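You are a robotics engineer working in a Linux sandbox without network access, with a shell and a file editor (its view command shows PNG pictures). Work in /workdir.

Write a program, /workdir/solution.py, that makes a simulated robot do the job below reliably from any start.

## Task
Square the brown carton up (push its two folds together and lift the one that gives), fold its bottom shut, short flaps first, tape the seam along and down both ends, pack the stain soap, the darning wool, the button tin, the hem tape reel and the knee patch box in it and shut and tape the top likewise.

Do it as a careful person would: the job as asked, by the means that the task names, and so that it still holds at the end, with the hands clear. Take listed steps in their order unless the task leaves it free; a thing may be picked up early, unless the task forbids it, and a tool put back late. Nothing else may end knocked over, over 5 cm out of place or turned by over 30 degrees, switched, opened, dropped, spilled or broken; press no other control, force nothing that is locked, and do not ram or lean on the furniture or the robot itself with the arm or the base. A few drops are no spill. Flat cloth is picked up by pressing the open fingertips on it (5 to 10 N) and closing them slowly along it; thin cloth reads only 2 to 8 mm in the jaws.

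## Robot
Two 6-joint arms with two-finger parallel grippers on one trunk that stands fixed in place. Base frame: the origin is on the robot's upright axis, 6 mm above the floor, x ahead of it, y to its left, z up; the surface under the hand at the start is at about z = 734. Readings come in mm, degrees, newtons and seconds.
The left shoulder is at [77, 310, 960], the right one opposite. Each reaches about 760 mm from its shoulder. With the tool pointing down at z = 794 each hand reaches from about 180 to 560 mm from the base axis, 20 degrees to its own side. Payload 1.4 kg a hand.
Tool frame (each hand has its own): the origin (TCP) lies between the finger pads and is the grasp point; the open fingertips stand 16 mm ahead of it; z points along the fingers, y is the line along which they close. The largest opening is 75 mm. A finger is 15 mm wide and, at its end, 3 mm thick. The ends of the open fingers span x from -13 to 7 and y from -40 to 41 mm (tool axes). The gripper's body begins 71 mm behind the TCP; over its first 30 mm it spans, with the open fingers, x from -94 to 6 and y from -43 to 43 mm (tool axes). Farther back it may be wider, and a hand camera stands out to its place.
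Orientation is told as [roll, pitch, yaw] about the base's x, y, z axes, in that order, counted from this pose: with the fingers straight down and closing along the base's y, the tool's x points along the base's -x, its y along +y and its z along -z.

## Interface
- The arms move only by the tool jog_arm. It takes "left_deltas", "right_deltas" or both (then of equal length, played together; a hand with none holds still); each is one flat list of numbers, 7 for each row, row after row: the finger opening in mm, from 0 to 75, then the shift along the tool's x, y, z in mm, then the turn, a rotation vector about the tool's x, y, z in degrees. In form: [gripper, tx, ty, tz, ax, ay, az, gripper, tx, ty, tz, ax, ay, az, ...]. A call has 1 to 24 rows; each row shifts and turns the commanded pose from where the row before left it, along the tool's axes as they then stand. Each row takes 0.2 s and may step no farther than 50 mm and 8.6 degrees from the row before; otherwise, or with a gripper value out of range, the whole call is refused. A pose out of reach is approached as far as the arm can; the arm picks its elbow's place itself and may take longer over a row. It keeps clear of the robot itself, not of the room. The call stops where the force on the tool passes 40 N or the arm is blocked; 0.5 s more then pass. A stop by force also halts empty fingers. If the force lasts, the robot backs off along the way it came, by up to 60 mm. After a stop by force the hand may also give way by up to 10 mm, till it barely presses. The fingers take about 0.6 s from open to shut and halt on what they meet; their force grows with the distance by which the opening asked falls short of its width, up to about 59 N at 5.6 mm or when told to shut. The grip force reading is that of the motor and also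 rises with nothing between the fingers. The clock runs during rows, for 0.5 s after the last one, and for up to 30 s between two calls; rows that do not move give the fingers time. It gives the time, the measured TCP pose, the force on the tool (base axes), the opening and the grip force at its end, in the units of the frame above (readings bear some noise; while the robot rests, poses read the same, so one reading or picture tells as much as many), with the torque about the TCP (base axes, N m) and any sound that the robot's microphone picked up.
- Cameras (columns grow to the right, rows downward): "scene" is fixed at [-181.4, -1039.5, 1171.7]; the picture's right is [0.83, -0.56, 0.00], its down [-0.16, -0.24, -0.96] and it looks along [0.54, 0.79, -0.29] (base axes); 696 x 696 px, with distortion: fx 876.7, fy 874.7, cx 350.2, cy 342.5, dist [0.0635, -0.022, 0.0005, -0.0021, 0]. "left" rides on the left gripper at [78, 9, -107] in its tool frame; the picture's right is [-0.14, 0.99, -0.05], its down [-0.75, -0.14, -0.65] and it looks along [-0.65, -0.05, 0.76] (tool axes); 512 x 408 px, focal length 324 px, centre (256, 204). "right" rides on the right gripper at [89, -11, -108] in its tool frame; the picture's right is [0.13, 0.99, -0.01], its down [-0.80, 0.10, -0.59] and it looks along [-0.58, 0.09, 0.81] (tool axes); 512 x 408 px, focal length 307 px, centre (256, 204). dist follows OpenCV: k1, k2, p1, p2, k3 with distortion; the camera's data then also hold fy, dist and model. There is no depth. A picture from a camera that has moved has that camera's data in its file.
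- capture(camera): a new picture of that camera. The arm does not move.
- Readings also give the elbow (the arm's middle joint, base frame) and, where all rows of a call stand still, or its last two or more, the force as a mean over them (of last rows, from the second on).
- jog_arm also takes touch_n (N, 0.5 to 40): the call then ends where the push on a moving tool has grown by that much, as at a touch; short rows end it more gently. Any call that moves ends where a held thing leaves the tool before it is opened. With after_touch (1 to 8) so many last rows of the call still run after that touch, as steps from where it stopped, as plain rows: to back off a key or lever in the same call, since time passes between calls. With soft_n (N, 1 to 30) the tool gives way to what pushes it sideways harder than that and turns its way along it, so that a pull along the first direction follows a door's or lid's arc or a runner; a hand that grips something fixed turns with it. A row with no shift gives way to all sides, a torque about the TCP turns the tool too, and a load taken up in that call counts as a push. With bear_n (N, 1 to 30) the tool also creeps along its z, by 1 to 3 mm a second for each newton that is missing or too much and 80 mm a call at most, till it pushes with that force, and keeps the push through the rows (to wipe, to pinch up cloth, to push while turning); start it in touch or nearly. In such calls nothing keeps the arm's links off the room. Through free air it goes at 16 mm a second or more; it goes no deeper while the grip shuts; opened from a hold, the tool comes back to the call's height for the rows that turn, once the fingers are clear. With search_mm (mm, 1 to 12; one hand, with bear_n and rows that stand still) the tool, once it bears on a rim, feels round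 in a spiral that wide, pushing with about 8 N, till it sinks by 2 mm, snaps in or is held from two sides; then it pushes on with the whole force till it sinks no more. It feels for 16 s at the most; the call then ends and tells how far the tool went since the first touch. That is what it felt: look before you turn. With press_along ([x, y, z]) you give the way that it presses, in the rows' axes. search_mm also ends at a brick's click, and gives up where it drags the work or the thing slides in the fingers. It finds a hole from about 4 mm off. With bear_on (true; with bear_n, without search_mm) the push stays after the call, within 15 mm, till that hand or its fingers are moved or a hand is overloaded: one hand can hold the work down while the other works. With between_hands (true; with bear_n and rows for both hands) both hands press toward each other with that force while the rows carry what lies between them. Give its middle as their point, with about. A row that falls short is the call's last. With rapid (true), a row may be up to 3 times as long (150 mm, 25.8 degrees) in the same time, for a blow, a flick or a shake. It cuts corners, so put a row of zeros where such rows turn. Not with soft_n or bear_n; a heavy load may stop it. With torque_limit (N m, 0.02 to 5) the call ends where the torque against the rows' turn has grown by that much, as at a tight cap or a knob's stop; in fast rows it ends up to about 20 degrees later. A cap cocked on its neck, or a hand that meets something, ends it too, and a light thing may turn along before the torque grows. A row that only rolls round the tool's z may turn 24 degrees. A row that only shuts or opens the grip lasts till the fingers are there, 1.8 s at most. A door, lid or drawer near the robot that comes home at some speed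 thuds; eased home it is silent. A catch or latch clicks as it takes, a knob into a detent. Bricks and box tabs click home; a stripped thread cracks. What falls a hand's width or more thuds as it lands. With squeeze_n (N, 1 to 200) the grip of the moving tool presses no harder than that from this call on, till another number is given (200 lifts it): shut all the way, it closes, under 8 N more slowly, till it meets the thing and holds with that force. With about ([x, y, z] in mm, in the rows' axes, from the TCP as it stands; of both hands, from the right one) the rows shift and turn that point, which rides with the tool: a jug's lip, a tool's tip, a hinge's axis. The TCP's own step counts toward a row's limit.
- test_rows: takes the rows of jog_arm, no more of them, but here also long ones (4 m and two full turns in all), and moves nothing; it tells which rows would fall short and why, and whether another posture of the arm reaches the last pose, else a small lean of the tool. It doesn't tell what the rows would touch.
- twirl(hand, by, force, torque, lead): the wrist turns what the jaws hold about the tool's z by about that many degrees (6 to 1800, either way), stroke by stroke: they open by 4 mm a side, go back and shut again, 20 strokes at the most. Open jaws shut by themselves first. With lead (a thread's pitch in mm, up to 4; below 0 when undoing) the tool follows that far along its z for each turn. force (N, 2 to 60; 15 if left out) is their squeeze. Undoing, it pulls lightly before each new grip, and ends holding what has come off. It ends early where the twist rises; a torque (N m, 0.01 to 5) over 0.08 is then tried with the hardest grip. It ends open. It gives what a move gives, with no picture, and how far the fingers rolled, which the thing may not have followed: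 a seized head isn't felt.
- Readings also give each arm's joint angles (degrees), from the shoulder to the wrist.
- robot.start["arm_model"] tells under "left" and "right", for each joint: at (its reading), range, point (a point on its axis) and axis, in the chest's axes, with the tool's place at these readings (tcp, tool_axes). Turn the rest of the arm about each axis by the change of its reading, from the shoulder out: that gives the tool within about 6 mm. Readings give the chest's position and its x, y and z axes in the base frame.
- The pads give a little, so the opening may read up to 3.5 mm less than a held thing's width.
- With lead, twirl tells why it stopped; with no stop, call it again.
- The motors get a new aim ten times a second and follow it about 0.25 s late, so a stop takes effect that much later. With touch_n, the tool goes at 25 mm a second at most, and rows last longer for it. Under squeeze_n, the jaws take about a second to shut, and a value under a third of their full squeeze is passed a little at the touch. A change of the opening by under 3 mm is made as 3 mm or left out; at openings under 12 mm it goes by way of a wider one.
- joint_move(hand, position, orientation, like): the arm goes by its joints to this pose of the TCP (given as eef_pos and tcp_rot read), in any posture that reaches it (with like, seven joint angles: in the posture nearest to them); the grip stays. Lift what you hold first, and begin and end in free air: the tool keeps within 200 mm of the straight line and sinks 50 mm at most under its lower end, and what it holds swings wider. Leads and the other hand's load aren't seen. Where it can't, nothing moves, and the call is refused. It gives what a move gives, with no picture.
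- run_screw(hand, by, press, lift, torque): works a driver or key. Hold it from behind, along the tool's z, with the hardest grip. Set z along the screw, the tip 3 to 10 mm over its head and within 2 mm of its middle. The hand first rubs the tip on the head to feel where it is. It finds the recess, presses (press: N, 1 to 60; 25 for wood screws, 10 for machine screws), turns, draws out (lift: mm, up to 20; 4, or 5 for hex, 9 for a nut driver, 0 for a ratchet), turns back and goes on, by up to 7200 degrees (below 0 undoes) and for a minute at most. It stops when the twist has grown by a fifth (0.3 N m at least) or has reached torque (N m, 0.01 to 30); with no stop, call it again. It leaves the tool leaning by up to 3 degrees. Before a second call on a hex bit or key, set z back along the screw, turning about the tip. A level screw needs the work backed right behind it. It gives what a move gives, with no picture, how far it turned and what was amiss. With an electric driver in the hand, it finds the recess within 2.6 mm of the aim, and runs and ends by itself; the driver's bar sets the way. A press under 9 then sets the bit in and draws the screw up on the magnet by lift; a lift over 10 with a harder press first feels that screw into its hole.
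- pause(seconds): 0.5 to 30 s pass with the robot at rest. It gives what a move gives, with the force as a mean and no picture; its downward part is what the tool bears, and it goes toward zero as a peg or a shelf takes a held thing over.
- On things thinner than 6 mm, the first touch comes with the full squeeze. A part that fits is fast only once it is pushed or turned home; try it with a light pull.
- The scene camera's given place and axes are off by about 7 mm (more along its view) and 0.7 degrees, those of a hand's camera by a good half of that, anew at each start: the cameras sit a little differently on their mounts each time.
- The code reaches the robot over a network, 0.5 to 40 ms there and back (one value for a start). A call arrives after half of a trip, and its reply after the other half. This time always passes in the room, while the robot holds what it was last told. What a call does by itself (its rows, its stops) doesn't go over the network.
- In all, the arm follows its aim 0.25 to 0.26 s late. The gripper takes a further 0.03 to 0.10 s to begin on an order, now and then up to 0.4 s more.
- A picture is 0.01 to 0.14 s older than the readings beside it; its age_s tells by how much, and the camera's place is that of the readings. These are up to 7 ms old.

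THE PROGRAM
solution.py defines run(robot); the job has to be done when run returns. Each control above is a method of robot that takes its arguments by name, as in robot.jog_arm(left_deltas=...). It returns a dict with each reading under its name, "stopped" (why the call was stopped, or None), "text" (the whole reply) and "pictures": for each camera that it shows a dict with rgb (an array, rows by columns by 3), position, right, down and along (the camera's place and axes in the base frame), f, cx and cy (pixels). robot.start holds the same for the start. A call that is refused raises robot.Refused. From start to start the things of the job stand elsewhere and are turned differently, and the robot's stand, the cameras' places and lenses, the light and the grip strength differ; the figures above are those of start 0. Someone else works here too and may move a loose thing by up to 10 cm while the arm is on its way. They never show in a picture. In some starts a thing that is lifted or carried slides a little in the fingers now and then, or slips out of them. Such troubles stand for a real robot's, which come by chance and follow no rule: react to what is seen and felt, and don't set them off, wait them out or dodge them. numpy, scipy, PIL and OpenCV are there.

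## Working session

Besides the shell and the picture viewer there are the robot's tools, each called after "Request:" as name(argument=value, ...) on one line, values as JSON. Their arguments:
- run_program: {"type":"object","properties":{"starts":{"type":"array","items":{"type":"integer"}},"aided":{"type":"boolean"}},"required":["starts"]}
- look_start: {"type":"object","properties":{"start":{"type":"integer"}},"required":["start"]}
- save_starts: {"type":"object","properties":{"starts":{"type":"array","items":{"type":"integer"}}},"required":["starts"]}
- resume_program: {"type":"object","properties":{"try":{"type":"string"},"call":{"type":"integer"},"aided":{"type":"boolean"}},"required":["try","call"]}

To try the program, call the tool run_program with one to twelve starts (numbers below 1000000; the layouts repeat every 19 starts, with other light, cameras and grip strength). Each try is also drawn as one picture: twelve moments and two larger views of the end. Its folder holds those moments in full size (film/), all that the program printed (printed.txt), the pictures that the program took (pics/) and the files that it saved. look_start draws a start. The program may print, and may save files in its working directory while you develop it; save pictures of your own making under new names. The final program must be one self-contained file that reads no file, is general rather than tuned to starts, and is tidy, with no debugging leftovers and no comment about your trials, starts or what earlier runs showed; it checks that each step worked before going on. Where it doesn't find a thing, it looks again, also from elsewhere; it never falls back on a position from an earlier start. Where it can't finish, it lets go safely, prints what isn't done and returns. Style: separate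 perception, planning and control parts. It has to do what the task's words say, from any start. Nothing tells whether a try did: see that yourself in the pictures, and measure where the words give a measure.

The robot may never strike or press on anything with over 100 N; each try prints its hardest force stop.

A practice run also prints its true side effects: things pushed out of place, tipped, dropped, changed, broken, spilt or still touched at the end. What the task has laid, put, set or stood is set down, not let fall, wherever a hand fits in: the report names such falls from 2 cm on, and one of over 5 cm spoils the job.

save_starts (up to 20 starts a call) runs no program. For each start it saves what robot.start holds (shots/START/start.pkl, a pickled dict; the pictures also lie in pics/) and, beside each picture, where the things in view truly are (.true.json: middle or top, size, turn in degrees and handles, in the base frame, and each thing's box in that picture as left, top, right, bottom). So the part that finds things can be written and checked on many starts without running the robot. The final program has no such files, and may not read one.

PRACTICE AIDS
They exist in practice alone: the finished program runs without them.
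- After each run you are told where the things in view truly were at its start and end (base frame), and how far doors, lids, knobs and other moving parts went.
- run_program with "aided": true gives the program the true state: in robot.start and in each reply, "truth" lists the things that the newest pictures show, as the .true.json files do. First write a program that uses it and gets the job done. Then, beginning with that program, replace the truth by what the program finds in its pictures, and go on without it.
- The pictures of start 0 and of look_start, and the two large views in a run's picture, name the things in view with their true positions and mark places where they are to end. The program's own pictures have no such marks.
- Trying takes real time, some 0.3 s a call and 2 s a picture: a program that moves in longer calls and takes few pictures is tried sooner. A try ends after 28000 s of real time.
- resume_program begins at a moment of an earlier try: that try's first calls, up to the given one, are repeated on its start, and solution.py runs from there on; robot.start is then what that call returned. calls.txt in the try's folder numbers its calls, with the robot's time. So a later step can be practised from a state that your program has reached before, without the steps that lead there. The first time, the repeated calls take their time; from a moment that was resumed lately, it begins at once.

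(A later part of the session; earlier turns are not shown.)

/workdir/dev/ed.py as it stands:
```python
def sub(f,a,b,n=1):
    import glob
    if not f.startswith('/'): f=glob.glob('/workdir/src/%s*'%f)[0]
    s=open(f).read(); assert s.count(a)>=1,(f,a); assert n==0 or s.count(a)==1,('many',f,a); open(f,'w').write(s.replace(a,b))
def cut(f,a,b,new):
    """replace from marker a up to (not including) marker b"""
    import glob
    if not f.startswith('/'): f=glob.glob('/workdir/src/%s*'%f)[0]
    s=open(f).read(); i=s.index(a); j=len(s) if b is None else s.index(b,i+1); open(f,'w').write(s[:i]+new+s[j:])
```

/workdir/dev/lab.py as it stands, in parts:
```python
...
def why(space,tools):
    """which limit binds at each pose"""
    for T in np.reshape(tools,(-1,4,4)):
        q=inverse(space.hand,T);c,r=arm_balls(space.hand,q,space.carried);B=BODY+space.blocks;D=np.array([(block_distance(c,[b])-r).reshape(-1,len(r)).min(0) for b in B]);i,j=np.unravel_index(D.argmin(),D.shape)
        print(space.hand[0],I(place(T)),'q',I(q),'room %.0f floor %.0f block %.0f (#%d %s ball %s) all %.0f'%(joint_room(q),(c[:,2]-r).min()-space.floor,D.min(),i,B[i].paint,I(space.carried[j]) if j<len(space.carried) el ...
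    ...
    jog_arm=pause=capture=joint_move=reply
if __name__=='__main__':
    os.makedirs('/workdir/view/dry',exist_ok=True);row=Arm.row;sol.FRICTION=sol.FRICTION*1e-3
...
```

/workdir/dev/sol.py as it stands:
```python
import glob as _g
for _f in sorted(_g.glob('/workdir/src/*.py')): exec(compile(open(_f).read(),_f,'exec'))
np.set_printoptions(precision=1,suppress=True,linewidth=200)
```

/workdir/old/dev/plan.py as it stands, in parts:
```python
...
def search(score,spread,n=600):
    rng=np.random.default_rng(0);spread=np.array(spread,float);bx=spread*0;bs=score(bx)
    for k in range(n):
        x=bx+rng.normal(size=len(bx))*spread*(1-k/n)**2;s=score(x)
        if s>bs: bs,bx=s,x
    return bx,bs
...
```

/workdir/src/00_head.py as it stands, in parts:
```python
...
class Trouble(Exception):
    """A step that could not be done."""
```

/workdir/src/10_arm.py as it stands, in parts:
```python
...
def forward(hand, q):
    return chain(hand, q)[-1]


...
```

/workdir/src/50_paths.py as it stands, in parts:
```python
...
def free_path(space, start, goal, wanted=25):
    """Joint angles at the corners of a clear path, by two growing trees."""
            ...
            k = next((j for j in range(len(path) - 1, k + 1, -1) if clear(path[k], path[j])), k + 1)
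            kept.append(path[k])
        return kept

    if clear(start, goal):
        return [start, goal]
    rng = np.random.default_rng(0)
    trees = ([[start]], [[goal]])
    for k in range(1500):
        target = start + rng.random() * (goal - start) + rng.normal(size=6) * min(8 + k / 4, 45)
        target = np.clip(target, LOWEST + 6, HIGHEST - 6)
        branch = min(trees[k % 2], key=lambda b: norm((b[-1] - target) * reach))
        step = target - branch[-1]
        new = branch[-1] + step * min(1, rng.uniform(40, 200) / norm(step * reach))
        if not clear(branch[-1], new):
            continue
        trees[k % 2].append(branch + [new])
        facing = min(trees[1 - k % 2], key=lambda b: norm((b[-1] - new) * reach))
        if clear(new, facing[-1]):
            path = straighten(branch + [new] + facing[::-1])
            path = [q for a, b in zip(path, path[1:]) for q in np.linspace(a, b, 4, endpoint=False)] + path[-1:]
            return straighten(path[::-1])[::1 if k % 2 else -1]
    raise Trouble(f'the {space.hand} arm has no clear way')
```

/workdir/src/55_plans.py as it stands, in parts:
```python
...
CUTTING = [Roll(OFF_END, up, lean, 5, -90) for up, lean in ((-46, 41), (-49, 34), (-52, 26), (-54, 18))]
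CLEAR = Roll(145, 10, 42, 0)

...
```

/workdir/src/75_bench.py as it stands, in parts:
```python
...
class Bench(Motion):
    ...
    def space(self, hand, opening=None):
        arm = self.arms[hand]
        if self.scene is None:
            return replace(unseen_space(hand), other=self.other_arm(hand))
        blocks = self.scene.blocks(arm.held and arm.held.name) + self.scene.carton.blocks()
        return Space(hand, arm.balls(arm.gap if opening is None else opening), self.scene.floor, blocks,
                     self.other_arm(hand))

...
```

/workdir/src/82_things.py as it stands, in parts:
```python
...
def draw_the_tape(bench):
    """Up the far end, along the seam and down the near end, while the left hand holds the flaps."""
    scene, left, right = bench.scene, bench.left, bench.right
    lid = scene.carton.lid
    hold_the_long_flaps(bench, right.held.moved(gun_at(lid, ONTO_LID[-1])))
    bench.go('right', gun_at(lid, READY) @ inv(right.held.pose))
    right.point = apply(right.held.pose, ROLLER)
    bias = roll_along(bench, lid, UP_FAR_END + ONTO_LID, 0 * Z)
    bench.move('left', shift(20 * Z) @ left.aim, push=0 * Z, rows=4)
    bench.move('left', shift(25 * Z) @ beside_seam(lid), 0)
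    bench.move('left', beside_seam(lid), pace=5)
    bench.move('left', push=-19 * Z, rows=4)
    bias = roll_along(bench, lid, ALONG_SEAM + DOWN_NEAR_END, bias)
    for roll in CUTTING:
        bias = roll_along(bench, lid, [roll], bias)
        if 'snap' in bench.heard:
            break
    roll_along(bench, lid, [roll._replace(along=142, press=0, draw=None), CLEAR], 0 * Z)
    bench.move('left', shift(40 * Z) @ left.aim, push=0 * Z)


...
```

```bash
cd /workdir && cat > dev/x6.py <<'E'
import lab,sol,sys
from lab import *
fp=sol.free_path
def f(space,a,b,**k):
    try: return fp(space,a,b,**k)
    except Trouble:
        why(space,forward(space.hand,np.linspace(a,b,6)));print(sys._getframe(2).f_code.co_name,sys._getframe(3).f_code.co_name);raise SystemExit
sol.free_path=f
exec(open('/workdir/dev/lab.py').read().split("if __name__=='__main__':")[1].replace('\n    ','\n'))
E
dev/py dev/x6.py 7; grep -B3 -A3 -m1 '^!!' view/dry/0.txt | cut -c1-150; grep -n "def room" -A12 src/55_plans.py; grep -n "^PARKED" -A2 src/55_plans.py
```

```text
r [203 -157 1101] q [-11 -50 48 59 64 79] room 24 floor 176 block 16 (#3 None ball 6) all 16
r [274 -197 1074] q [-15 -34 41 52 52 62] room 36 floor 179 block 1 (#20 card ball [-161 -33 104 12]) all 1
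r [343 -258 1034] q [-19 -19 34 44 40 44] room 44 floor 179 block 45 (#3 None ball 6) all 45
r [400 -337 981] q [-23 -3 26 36 28 27] room 52 floor 166 block 53 (#3 None ball 6) all 53
r [439 -427 919] q [-26 12 19 28 16 10] room 60 floor 136 block 50 (#3 None ball 6) all 50
r [455 -520 852] q [-30 28 12 21 4 -8] room 67 floor 79 block 39 (#3 None ball 6) all 39
go lay_down
311 roll_alo:64 R[319 -176 866] q[-12 -46 62 44 64 77]
312 roll_alo:64 R[316 -175 922] q[-13 -47 51 57 65 76]
313 draw_the:105 L[506 -133 952] q[-41 44 -30 27 -14 13]
!! Setback: the right arm has no clear way.
314 go:43 L[312 41 1072] q[-58 1 -5 65 17 32]
!! Not done: tape the bottom, turn the carton over, pack the goods, fold the top shut, tape the top (the right arm has no clear way).
316 park:46 L[315 322 1069] q[5 -20 10 70 0 0]
9:def room(scene, hand, opening, keep=WHOLE_FINGERS, without=None):
10-    """Space of a hand at work, without the carton; keep tells how much of the fingers must stay clear."""
11-    balls = hand_balls(hand, opening)
12-    return Space(hand, balls[balls[:, 2] < keep], scene.floor, scene.blocks(without))
13-
14-
15-def settle(score, spread, start, what, at_least=-6, **search):
16-    x, best = best_of(score, spread, np.array(start, float), **search)
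17-    if best < at_least:
18-        raise Trouble(f'no posture was found to {what}')
19-    return x
20-
21-
3:PARKED = {'left': vec(5, -20, 10, 70, 0, 0), 'right': vec(-25, -20, 10, 70, 0, 0)}
4-TABLE_AT_MOST = 770
5-PAST_FINGERS = 10       # how far from the middle of a picture its open part lies
```

```bash
cd /workdir && cat > dev/x5.py <<'E'
from ed import *
sub('82',"draw=None), CLEAR]","draw=None), *AWAY]")
sub('55',"CLEAR = Roll(145, 10, 42, 0)","AWAY = [Roll(145, 10, 42, 0), Roll(100, 60, 42, 0)]")
sub('50',"range(1500)","range(600)")
sub('50',"""    raise Trouble(f'the {space.hand} arm has no clear way')""","""    if wanted > 10:
        return free_path(space, start, goal, wanted / 2)
    raise Trouble(f'the {space.hand} arm has no clear way')""")
E
dev/py dev/x5.py; dev/dryall | cut -c1-100 | paste - - -
```

```text
0 END 746 sim 1457  25s ['OK']	1 END 711 sim 1394  24s ['OK']	2 END 715 sim 1401  24s ['OK']
3 END 719 sim 1437  25s ['OK']	4 END 773 sim 1514  26s ['OK']	5 END 729 sim 1429  24s ['OK']
6 END 747 sim 1471  27s ['OK']	7 END 747 sim 1457  25s ['OK']	8 END 748 sim 1467  27s ['OK']
9 END 743 sim 1486  26s ['OK']	10 END 767 sim 1506  28s ['OK']	11 END 733 sim 1463  25s ['OK']
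12 END 745 sim 1459  27s ['OK']	13 END 766 sim 1492  25s ['OK']	14 END 708 sim 1422  23s ['OK']
15 END 742 sim 1443  25s ['OK']	16 END 736 sim 1436  25s ['OK']	17 END 719 sim 1419  24s ['OK']
18 END 702 sim 1399  24s ['OK']		
```

Request:
run_program(starts=[19,20,21,22], aided=true)

```text
start 19: the program ran to its end; ended at 901 s after 414 calls; force stops 0; side effects: none; picture: runs/060_start19/film.png
truly, at the start (base frame, mm): stain soap middle [551.0, 109.0, 757.0], turned -174.0 degrees; brown carton inside top [454.0, -152.0, 816.0], turned -72.0 degrees; darning wool middle [459.0, 69.0, 763.0], turned 110.0 degrees; button tin middle [356.0, 53.0, 757.0], turned -112.0 degrees; hem tape reel middle [458.0, 171.0, 757.0], turned 121.0 degrees; knee patch box middle [358.0, 139.0, 754.0], turned -122.0 degrees; brown carton left bottom flap middle [405.0, -131.0, 746.0], turned to 0.0 degrees (shut 90.0, open 0.0); brown carton front bottom flap middle [412.0, -166.0, 739.0], turned to 0.0 degrees (shut 90.0, open 0.0); brown carton left wall middle [486.0, -105.0, 746.0], turned to 2.0 degrees (shut 90.0, open 0.0); brown carton back bottom flap middle [458.0, -308.0, 748.0], turned to 0.0 degrees (shut 90.0, open 0.0); brown carton left top flap middle [567.0, -79.0, 746.0], turned to 0.0 degrees (shut 90.0, open 0.0); brown carton right bottom flap middle [472.0, -341.0, 742.0], turned to -0.0 degrees (shut 90.0, open 0.0); brown carton back wall middle [542.0, -281.0, 748.0], turned to 178.0 degrees (shut 90.0, open 0.0); brown carton front top flap middle [581.0, -111.0, 739.0], turned to 0.0 degrees (shut 90.0, open 0.0); goods board middle [461.0, 110.0, 740.0], turned -85.0 degrees; brown carton right wall middle [553.0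, -315.0, 742.0], turned to 2.0 degrees (shut 90.0, open 0.0)
truly, at the end (base frame, mm): brown carton middle [436.0, -170.0, 864.0], turned -14.0 degrees; button tin middle [356.0, 53.0, 757.0], turned -112.0 degrees; hem tape reel middle [458.0, 171.0, 757.0], turned 121.0 degrees; knee patch box middle [358.0, 139.0, 754.0], turned -122.0 degrees; brown carton front bottom flap middle [436.0, -166.0, 953.0], turned to 5.3 degrees (shut 90.0, open 0.0); brown carton left bottom flap middle [385.0, -80.0, 909.0], turned to 93.2 degrees (shut 90.0, open 0.0); brown carton left wall middle [348.0, -69.0, 864.0], turned to 87.4 degrees (shut 90.0, open 0.0); red tape gun middle [485.0, -549.0, 766.0], turned -8.0 degrees; brown carton front top flap middle [436.0, -169.0, 775.0], turned to 0.2 degrees (shut 90.0, open 0.0); brown carton right bottom flap middle [529.0, -112.0, 910.0], turned to 91.5 degrees (shut 90.0, open 0.0); brown carton back bottom flap middle [472.0, -50.0, 939.0], turned to 49.9 degrees (shut 90.0, open 0.0); goods board middle [461.0, 110.0, 740.0], turned -85.0 degrees; brown carton back wall middle [479.0, -22.0, 864.0], turned to 92.6 degrees (shut 90.0, open 0.0)
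truly, parts that move: brown carton left bottom flap turns from 90 (shut) to 0 (open) degrees: 0 at the start, 0 to 154.7 on the way, 93.2 at the end; brown carton front bottom flap turns from 90 (shut) to 0 (open) degrees: 0 at the start, -4.6 to 19.6 on the way, 5.3 at the end; brown carton left wall turns from 90 (shut) to 0 (open) degrees: 2 at the start, 2 to 135 on the way, 87.4 at the end; brown carton back bottom flap turns from 90 (shut) to 0 (open) degrees: 0 at the start, -9.8 to 90 on the way, 49.9 at the end; brown carton left top flap turns from 90 (shut) to 0 (open) degrees: 0 at the start, 0 to 0 on the way, 0 at the end; brown carton right bottom flap turns from 90 (shut) to 0 (open) degrees: -0 at the start, -0 to 151.5 on the way, 91.5 at the end; brown carton back wall turns from 90 (shut) to 0 (open) degrees: 178 at the start, 45 to 178 on the way, 92.6 at the end; brown carton front top flap turns from 90 (shut) to 0 (open) degrees: 0 at the start, -0.8 to 7.9 on the way, 0.2 at the end
412 Not done: fold the bottom shut, tape the bottom, turn the carton over, pack the goods, fold the top shut, tape the top (the long flaps do not fold).

start 20: the program ran to its end; ended at 543 s after 287 calls; force stops 0; side effects: none; picture: runs/060_start20/film.png
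truly, at the start (base frame, mm): stain soap middle [466.0, 32.0, 757.0], turned -96.0 degrees; brown carton inside top [409.0, -153.0, 816.0], turned -117.0 degrees; darning wool middle [561.0, 55.0, 763.0], turned 8.0 degrees; button tin middle [335.0, 49.0, 757.0], turned 97.0 degrees; hem tape reel middle [454.0, 135.0, 757.0], turned -34.0 degrees; knee patch box middle [373.0, 132.0, 754.0], turned -39.0 degrees; brown carton front bottom flap middle [370.0, -133.0, 739.0], turned to 0.0 degrees (shut 90.0, open 0.0); brown carton left bottom flap middle [389.0, -104.0, 746.0], turned to 0.0 degrees (shut 90.0, open 0.0); brown carton back bottom flap middle [302.0, -267.0, 748.0], turned to 0.0 degrees (shut 90.0, open 0.0); brown carton left wall middle [465.0, -142.0, 746.0], turned to 2.0 degrees (shut 90.0, open 0.0); brown carton back wall middle [381.0, -307.0, 748.0], turned to 178.0 degrees (shut 90.0, open 0.0); brown carton right bottom flap middle [290.0, -300.0, 742.0], turned to -0.0 degrees (shut 90.0, open 0.0); brown carton right wall middle [365.0, -339.0, 742.0], turned to 2.0 degrees (shut 90.0, open 0.0); brown carton left top flap middle [541.0, -181.0, 746.0], turned to 0.0 degrees (shut 90.0, open 0.0); brown carton front top flap middle [528.0, -214.0, 739.0], turned to 0.0 degrees (shut 90.0, open 0.0); brown carton back top flap middle [460.0, -348.0, 748.0], turned to 0.0 degrees (shut 90.0, open 0.0)
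truly, at the end (base frame, mm): brown carton middle [492.0, -166.0, 740.0], turned -120.0 degrees; stain soap middle [465.0, 33.0, 757.0], turned -96.0 degrees; brown carton inside top [454.0, -144.0, 817.0], turned -120.0 degrees; darning wool middle [561.0, 56.0, 763.0], turned 8.0 degrees; button tin middle [334.0, 50.0, 757.0], turned 97.0 degrees; hem tape reel middle [454.0, 136.0, 757.0], turned -34.0 degrees; knee patch box middle [373.0, 133.0, 754.0], turned -39.0 degrees; brown carton right bottom flap middle [325.0, -283.0, 743.0], turned to 1.3 degrees (shut 90.0, open 0.0); brown carton right wall middle [399.0, -326.0, 742.0], turned to 2.0 degrees (shut 90.0, open 0.0); brown carton back bottom flap middle [340.0, -251.0, 750.0], turned to -1.3 degrees (shut 90.0, open 0.0); brown carton back wall middle [416.0, -296.0, 749.0], turned to 178.0 degrees (shut 90.0, open 0.0); brown carton right top flap middle [472.0, -369.0, 742.0], turned to 0.7 degrees (shut 90.0, open 0.0); red tape gun middle [401.0, -589.0, 766.0], turned -2.0 degrees; brown carton back top flap middle [493.0, -341.0, 748.0], turned to -0.3 degrees (shut 90.0, open 0.0)
truly, parts that move: brown carton front bottom flap turns from 90 (shut) to 0 (open) degrees: 0 at the start, -9.4 to 0.2 on the way, -0.8 at the end; brown carton left bottom flap turns from 90 (shut) to 0 (open) degrees: 0 at the start, 0 to 9.5 on the way, 1.1 at the end; brown carton back bottom flap turns from 90 (shut) to 0 (open) degrees: 0 at the start, -7.8 to 0 on the way, -1.3 at the end; brown carton left wall turns from 90 (shut) to 0 (open) degrees: 2 at the start, 2 to 2 on the way, 2 at the end; brown carton back wall turns from 90 (shut) to 0 (open) degrees: 178 at the start, 178 to 178 on the way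, 178 at the end; brown carton right bottom flap turns from 90 (shut) to 0 (open) degrees: -0 at the start, -0.1 to 7.8 on the way, 1.3 at the end; brown carton right wall turns from 90 (shut) to 0 (open) degrees: 2 at the start, 2 to 2 on the way, 2 at the end; brown carton left top flap turns from 90 (shut) to 0 (open) degrees: 0 at the start, -0.5 to 0 on the way, -0.4 at the end
284 Not done: square the carton up, fold the bottom shut, tape the bottom, turn the carton over, pack the goods, fold the top shut, tape the top (could not open the carton).

start 21: the program ran to its end; ended at 962 s after 479 calls; force stops 0; side effects: none; picture: runs/060_start21/film.png
truly, at the start (base frame, mm): brown carton middle [492.0, -182.0, 733.0], turned -104.0 degrees; stain soap middle [464.0, 35.0, 751.0], turned -59.0 degrees; brown carton inside top [449.0, -172.0, 809.0], turned -104.0 degrees; darning wool middle [369.0, 96.0, 757.0], turned -112.0 degrees; button tin middle [374.0, 11.0, 750.0], turned 32.0 degrees; hem tape reel middle [453.0, 136.0, 751.0], turned 9.0 degrees; knee patch box middle [564.0, 79.0, 748.0], turned -171.0 degrees; brown carton back bottom flap middle [370.0, -307.0, 742.0], turned to 0.0 degrees (shut 90.0, open 0.0); brown carton front bottom flap middle [406.0, -162.0, 733.0], turned to 0.0 degrees (shut 90.0, open 0.0); brown carton left bottom flap middle [418.0, -128.0, 739.0], turned to 0.0 degrees (shut 90.0, open 0.0); brown carton right bottom flap middle [366.0, -342.0, 735.0], turned to -0.0 degrees (shut 90.0, open 0.0); brown carton back wall middle [457.0, -328.0, 742.0], turned to 178.0 degrees (shut 90.0, open 0.0); brown carton left wall middle [500.0, -148.0, 739.0], turned to 2.0 degrees (shut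 90.0, open 0.0); brown carton back top flap middle [543.0, -349.0, 742.0], turned to 0.0 degrees (shut 90.0, open 0.0); brown carton front top flap middle [578.0, -203.0, 733.0], turned to 0.0 degrees (shut 90.0, open 0.0); brown carton left top flap middle [583.0, -168.0, 739.0], turned to 0.0 degrees (shut 90.0, open 0.0)
truly, at the end (base frame, mm): brown carton middle [453.0, -81.0, 857.0], turned 165.0 degrees; stain soap middle [464.0, 36.0, 751.0], turned -59.0 degrees; darning wool middle [369.0, 98.0, 757.0], turned -113.0 degrees; button tin middle [374.0, 12.0, 750.0], turned 32.0 degrees; hem tape reel middle [454.0, 137.0, 751.0], turned 9.0 degrees; knee patch box middle [564.0, 80.0, 748.0], turned -172.0 degrees; brown carton back bottom flap middle [415.0, -199.0, 931.0], turned to 52.3 degrees (shut 90.0, open 0.0); brown carton back wall middle [408.0, -228.0, 857.0], turned to 92.6 degrees (shut 90.0, open 0.0); brown carton right bottom flap middle [359.0, -137.0, 902.0], turned to 93.6 degrees (shut 90.0, open 0.0); brown carton right wall middle [322.0, -126.0, 857.0], turned to 87.4 degrees (shut 90.0, open 0.0); brown carton left bottom flap middle [502.0, -172.0, 903.0], turned to 91.1 degrees (shut 90.0, open 0.0); brown carton front bottom flap middle [445.0, -111.0, 931.0], turned to 52.6 degrees (shut 90.0, open 0.0); brown carton back top flap middle [408.0, -228.0, 769.0], turned to 0.5 degrees (shut 90.0, open 0.0); red tape gun middle [414.0, -594.0, 760.0], turned 7.0 degrees; brown carton right top flap middle [322.0, -126.0, 772.0], turned to 0.0 degrees (shut 90.0, open 0.0)
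truly, parts that move: brown carton back bottom flap turns from 90 (shut) to 0 (open) degrees: 0 at the start, -16.6 to 90.1 on the way, 52.3 at the end; brown carton front bottom flap turns from 90 (shut) to 0 (open) degrees: 0 at the start, -7.3 to 90.4 on the way, 52.6 at the end; brown carton left bottom flap turns from 90 (shut) to 0 (open) degrees: 0 at the start, 0 to 152.7 on the way, 91.1 at the end; brown carton right bottom flap turns from 90 (shut) to 0 (open) degrees: -0 at the start, -0.1 to 155.9 on the way, 93.6 at the end; brown carton back wall turns from 90 (shut) to 0 (open) degrees: 178 at the start, 45 to 178 on the way, 92.6 at the end; brown carton left wall turns from 90 (shut) to 0 (open) degrees: 2 at the start, 2 to 135 on the way, 87.4 at the end; brown carton back top flap turns from 90 (shut) to 0 (open) degrees: 0 at the start, -0.2 to 2.2 on the way, 0.5 at the end; brown carton front top flap turns from 90 (shut) to 0 (open) degrees: 0 at the start, -0.1 to 2.2 on the way, 1.7 at the end
311 Setback: the carton has moved.
340 Setback: the long flaps do not lie flat.
370 Setback: the long flaps do not lie flat.
396 Setback: the carton has moved.
421 Setback: the carton has moved.
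446 Setback: the carton has moved.
471 Setback: the carton has moved.
476 Not done: tape the bottom, turn the carton over, pack the goods, fold the top shut, tape the top (the tape does not hold).

start 22: the program ran to its end; ended at 164 s after 82 calls; force stops 0; side effects: none; picture: runs/060_start22/film.png
truly, at the start (base frame, mm): brown carton middle [419.0, -223.0, 735.0], turned -99.0 degrees; stain soap middle [578.0, 30.0, 753.0], turned 43.0 degrees; brown carton inside top [375.0, -216.0, 811.0], turned -99.0 degrees; darning wool middle [480.0, -8.0, 759.0], turned 47.0 degrees; button tin middle [387.0, -15.0, 752.0], turned -169.0 degrees; hem tape reel middle [507.0, 75.0, 753.0], turned 131.0 degrees; knee patch box middle [390.0, 68.0, 750.0], turned -131.0 degrees; brown carton front bottom flap middle [332.0, -209.0, 735.0], turned to 0.0 degrees (shut 90.0, open 0.0); brown carton left bottom flap middle [341.0, -175.0, 741.0], turned to 0.0 degrees (shut 90.0, open 0.0); brown carton back bottom flap middle [307.0, -356.0, 744.0], turned to 0.0 degrees (shut 90.0, open 0.0); brown carton left wall middle [425.0, -188.0, 741.0], turned to 2.0 degrees (shut 90.0, open 0.0); brown carton back wall middle [395.0, -371.0, 744.0], turned to 178.0 degrees (shut 90.0, open 0.0); brown carton right bottom flap middle [305.0, -392.0, 737.0], turned to -0.0 degrees (shut 90.0, open 0.0); brown carton left top flap middle [509.0, -202.0, 741.0], turned to 0.0 degrees (shut 90.0, open 0.0); brown carton front top flap middle [507.0, -237.0, 735.0], turned to 0.0 degrees (shut 90.0, open 0.0); brown carton back top flap middle [483.0, -385.0, 744.0], turned to 0.0 degrees (shut 90.0, open 0.0)
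truly, at the end (base frame, mm): brown carton middle [419.0, -223.0, 735.0], turned -99.0 degrees; stain soap middle [578.0, 30.0, 753.0], turned 43.0 degrees; brown carton inside top [375.0, -216.0, 811.0], turned -99.0 degrees; darning wool middle [480.0, -8.0, 759.0], turned 47.0 degrees; button tin middle [387.0, -15.0, 752.0], turned -169.0 degrees; hem tape reel middle [507.0, 75.0, 753.0], turned 131.0 degrees; knee patch box middle [390.0, 68.0, 750.0], turned -131.0 degrees; brown carton back bottom flap middle [307.0, -356.0, 744.0], turned to 0.0 degrees (shut 90.0, open 0.0); brown carton right bottom flap middle [305.0, -392.0, 737.0], turned to -0.0 degrees (shut 90.0, open 0.0); brown carton back wall middle [395.0, -371.0, 744.0], turned to 178.0 degrees (shut 90.0, open 0.0); brown carton back top flap middle [483.0, -385.0, 744.0], turned to 0.0 degrees (shut 90.0, open 0.0); red tape gun middle [356.0, -615.0, 762.0], turned -3.0 degrees; brown carton front bottom flap middle [332.0, -209.0, 735.0], turned to 0.0 degrees (shut 90.0, open 0.0); brown carton left bottom flap middle [341.0, -175.0, 741.0], turned to 0.0 degrees (shut 90.0, open 0.0); brown carton left wall middle [425.0, -188.0, 741.0], turned to 2.0 degrees (shut 90.0, open 0.0); brown carton front top flap middle [507.0, -237.0, 735.0], turned to 0.0 degrees (shut 90.0, open 0.0)
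truly, parts that move: brown carton front bottom flap turns from 90 (shut) to 0 (open) degrees: 0 at the start, 0 to 0 on the way, 0 at the end; brown carton left bottom flap turns from 90 (shut) to 0 (open) degrees: 0 at the start, 0 to 0 on the way, 0 at the end; brown carton back bottom flap turns from 90 (shut) to 0 (open) degrees: 0 at the start, 0 to 0 on the way, 0 at the end; brown carton left wall turns from 90 (shut) to 0 (open) degrees: 2 at the start, 2 to 2 on the way, 2 at the end; brown carton back wall turns from 90 (shut) to 0 (open) degrees: 178 at the start, 178 to 178 on the way, 178 at the end; brown carton right bottom flap turns from 90 (shut) to 0 (open) degrees: -0 at the start, -0 to -0 on the way, -0 at the end; brown carton left top flap turns from 90 (shut) to 0 (open) degrees: 0 at the start, 0 to 0 on the way, 0 at the end; brown carton front top flap turns from 90 (shut) to 0 (open) degrees: 0 at the start, 0 to 0 on the way, 0 at the end
63 Setback: no posture was found to hold the flat carton down.
68 Setback: no posture was found to hold the flat carton down.
70 Setback: no posture was found to hold the flat carton down.
72 Setback: no posture was found to hold the flat carton down.
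74 Setback: no posture was found to hold the flat carton down.
76 Setback: no posture was found to hold the flat carton down.
78 Setback: no posture was found to hold the flat carton down.
80 Not done: square the carton up, fold the bottom shut, tape the bottom, turn the carton over, pack the goods, fold the top shut, tape the top (could not open the carton).
```

```bash
cd /workdir; cat > dev/sum <<'E'
#!/usr/bin/env python3
# dev/sum RUN [start] [from]: story of runs; finder results with (error vs truth)
import sys,glob,re
import numpy as np
N=lambda s:np.array([float(x) for x in re.findall(r'-?\d+',s)])
for d in sorted(glob.glob('/workdir/runs/%s_start%s'%(sys.argv[1],(sys.argv[2:]+['*'])[0]))):
    print('==',d.split('/')[-1]);L=open(d+'/log.txt').read().split('\n');off=None;o='';fr=int((sys.argv[3:]+[0])[0]);on=not fr
    for i,l in enumerate(L):
        w=l.split();tr=L[i+1].strip()[5:] if i+1<len(L) and L[i+1].startswith('      true') else ''
        if l.startswith('MARK'):
            if not on and int(w[1])>=fr: on=True;o=''
            if w[2]!='step': o+='\n%s %s'%(w[1],w[2].split('_')[0]+('L' if 'long' in l else ''))
        elif l.startswith(('!!','END','Trace','  #')) or 'Error' in l:
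            if 'heard: rip' not in l: o+=' {%s}'%l.strip().replace('!! ','').replace('Setback: ','')[-60:]
        elif '== find_carton' in l:
            s=l.split('find_carton ')[1].split(' (')[0];o+=' > '+re.sub(r' t(0|1) ',' ',s)
            if tr and s=='none': o+=' TRUE '+tr
            elif tr:
                e=N(s)[:10]-N(tr)[:10];e[3]=(e[3]+180)%360-180
                if off is None: off=e[:3].copy();o+=' off%s'%off.astype(int)
                e[:3]-=off
                if np.abs(e).max()>6: o+=' ERR%s'%e.astype(int)
        elif '== still_there' in l and (w[3]!='True'): o+=' moved?'
        elif re.search('== find_(thing|held|scene)',l) and ('None' in l or 'none' in l): o+=' %s:None'%w[2][5:]
    print(re.sub(' +',' ',o.strip()))
E
dev/sum 060 19;dev/sum 060 20;dev/sum 060 21
```

```text
== 060_start19
63 open > C[517 -193 764] y-72 t89 sq21 u[1 0 0 0] off[-3 12 -4]
98 open > C[507 -177 811] y-86 t89 sq86 u[0 -1 0 0]
126 stand > C[424 -190 861] y-85 sq86 u[3 2 3 0]
140 fold > C[420 -197 861] y-82 sq88 u[77 1 2 1]
165 fold > C[415 -202 861] y-85 sq88 u[76 0 84 1]
190 crease > C[417 -199 860] y-87 sq88 u[76 -1 99 1]
201 crease > C[416 -206 861] y-86 sq88 u[93 -1 90 0]
214 slide > C[460 -191 860] y175 sq87 u[91 -1 91 -1]
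226 foldL > C[448 -248 861] y169 sq88 u[90 41 92 8]
253 slide > C[414 -211 861] y96 sq91 u[89 40 92 6]
267 crease > C[417 -205 861] y96 sq87 u[90 37 92 7]
277 crease > C[426 -197 861] y97 sq87 u[94 33 93 6]
290 slide > C[449 -185 861] y-4 sq92 u[90 35 89 5]
302 foldL > C[447 -175 860] y-1 sq88 u[90 48 89 6]
331 slide > C[429 -200 859] y-85 sq87 u[87 43 88 7]
345 crease > C[445 -188 858] y-80 sq89 u[83 72 91 10] ERR[-2 -4 -2 0 1 2 -7 22 -3 5]
359 crease > C[469 -198 859] y-86 sq88 u[89 50 91 3]
372 slide > C[455 -189 860] y-5 sq87 u[91 46 91 2]
386 foldL > C[453 -88 861] y-13 sq87 u[90 52 90 7] {old the top shut, tape the top (the long flaps do not fold).} {END 414 sim 901 real 1002 cpu 71}
== 060_start20
62 open > C[426 -245 739] y-116 t90 sq2 u[0 0 0 1] off[ 4 -5 -5]
94 open > C[432 -244 739] y-115 t89 sq2 u[0 0 0 1]
127 open > C[451 -235 739] y-119 t89 sq2 u[0 0 0 1]
161 open > C[449 -234 739] y-120 t89 sq2 u[0 0 0 2]
192 open > C[459 -234 739] y-120 t90 sq2 u[0 0 0 2]
223 open > C[458 -235 738] y-121 t90 sq3 u[0 0 0 3]
254 open > C[457 -236 738] y-121 t90 sq3 u[0 -1 0 3] {fold the top shut, tape the top (could not open the carton).} {END 287 sim 543 real 573 cpu 38}
== 060_start21
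64 open > C[471 -252 733] y-102 t90 sq2 u[0 0 0 0] off[-7 1 -4]
95 open > C[479 -248 755] y-105 t89 sq20 u[0 0 0 0]
129 open > C[498 -238 804] y-84 t89 sq85 u[0 -1 0 0]
157 stand > C[421 -207 852] y-85 sq88 u[3 2 -1 -2]
171 fold > C[421 -207 852] y-82 sq89 u[83 0 2 1]
198 fold > C[419 -199 851] y-87 sq88 u[82 0 76 2]
225 crease > C[421 -190 850] y-89 sq88 u[82 49 89 2] ERR[ 2 -2 -3 0 0 0 -3 48 -2 1]
238 crease > C[428 -202 851] y-87 sq88 u[92 -2 89 2]
251 slide > C[450 -187 852] y177 sq87 u[91 -1 89 -2]
263 foldL > C[452 -185 852] y174 sq87 u[82 46 93 48] ERR[ 2 -1 -1 0 1 0 -12 2 2 2]
291 tape moved? {the carton has moved.} > C[449 -181 854] y173 sq87 u[83 46 92 48] ERR[ 1 0 1 0 1 0 -11 2 1 2] {the long flaps do not lie flat.} > C[434 -166 852] y169 sq87 u[85 51 89 51] ERR[ 2 -1 -1 0 1 0 -9 0 -2 0]
345 tape {the long flaps do not lie flat.} > C[425 -155 853] y165 sq87 u[83 53 92 52] ERR[ 2 -1 0 0 1 0 -11 1 1 -1]
376 tape moved? {the carton has moved.} > C[424 -154 854] y165 sq87 u[83 54 95 53] ERR[ 1 0 1 0 1 0 -11 2 4 0] moved? {the carton has moved.} > C[424 -155 854] y165 sq87 u[84 53 97 53] ERR[ 1 -1 1 0 1 0 -10 1 6 0] moved? {the carton has moved.} > C[425 -155 853] y165 sq87 u[84 53 96 53] ERR[ 2 -1 0 0 1 0 -10 1 5 0] moved? {the carton has moved.} > C[425 -155 854] y165 sq88 u[82 53 95 53] ERR[ 2 -1 1 0 1 1 -12 1 4 0] {s, fold the top shut, tape the top (the tape does not hold).} {END 479 sim 962 real 1159 cpu 65}
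```

```bash
cd /workdir && ls && wc -l src/*.py
```

```text
dev
log.txt
old
pics
runs
shots
solution.py
src
start0
view
   173 src/00_head.py
    89 src/10_arm.py
   182 src/20_things.py
   147 src/30_cameras.py
   184 src/35_fitting.py
   133 src/40_finding.py
    73 src/50_paths.py
   499 src/55_plans.py
   190 src/70_control.py
   144 src/75_bench.py
   201 src/80_carton.py
   155 src/82_things.py
    82 src/90_job.py
  2252 total
```

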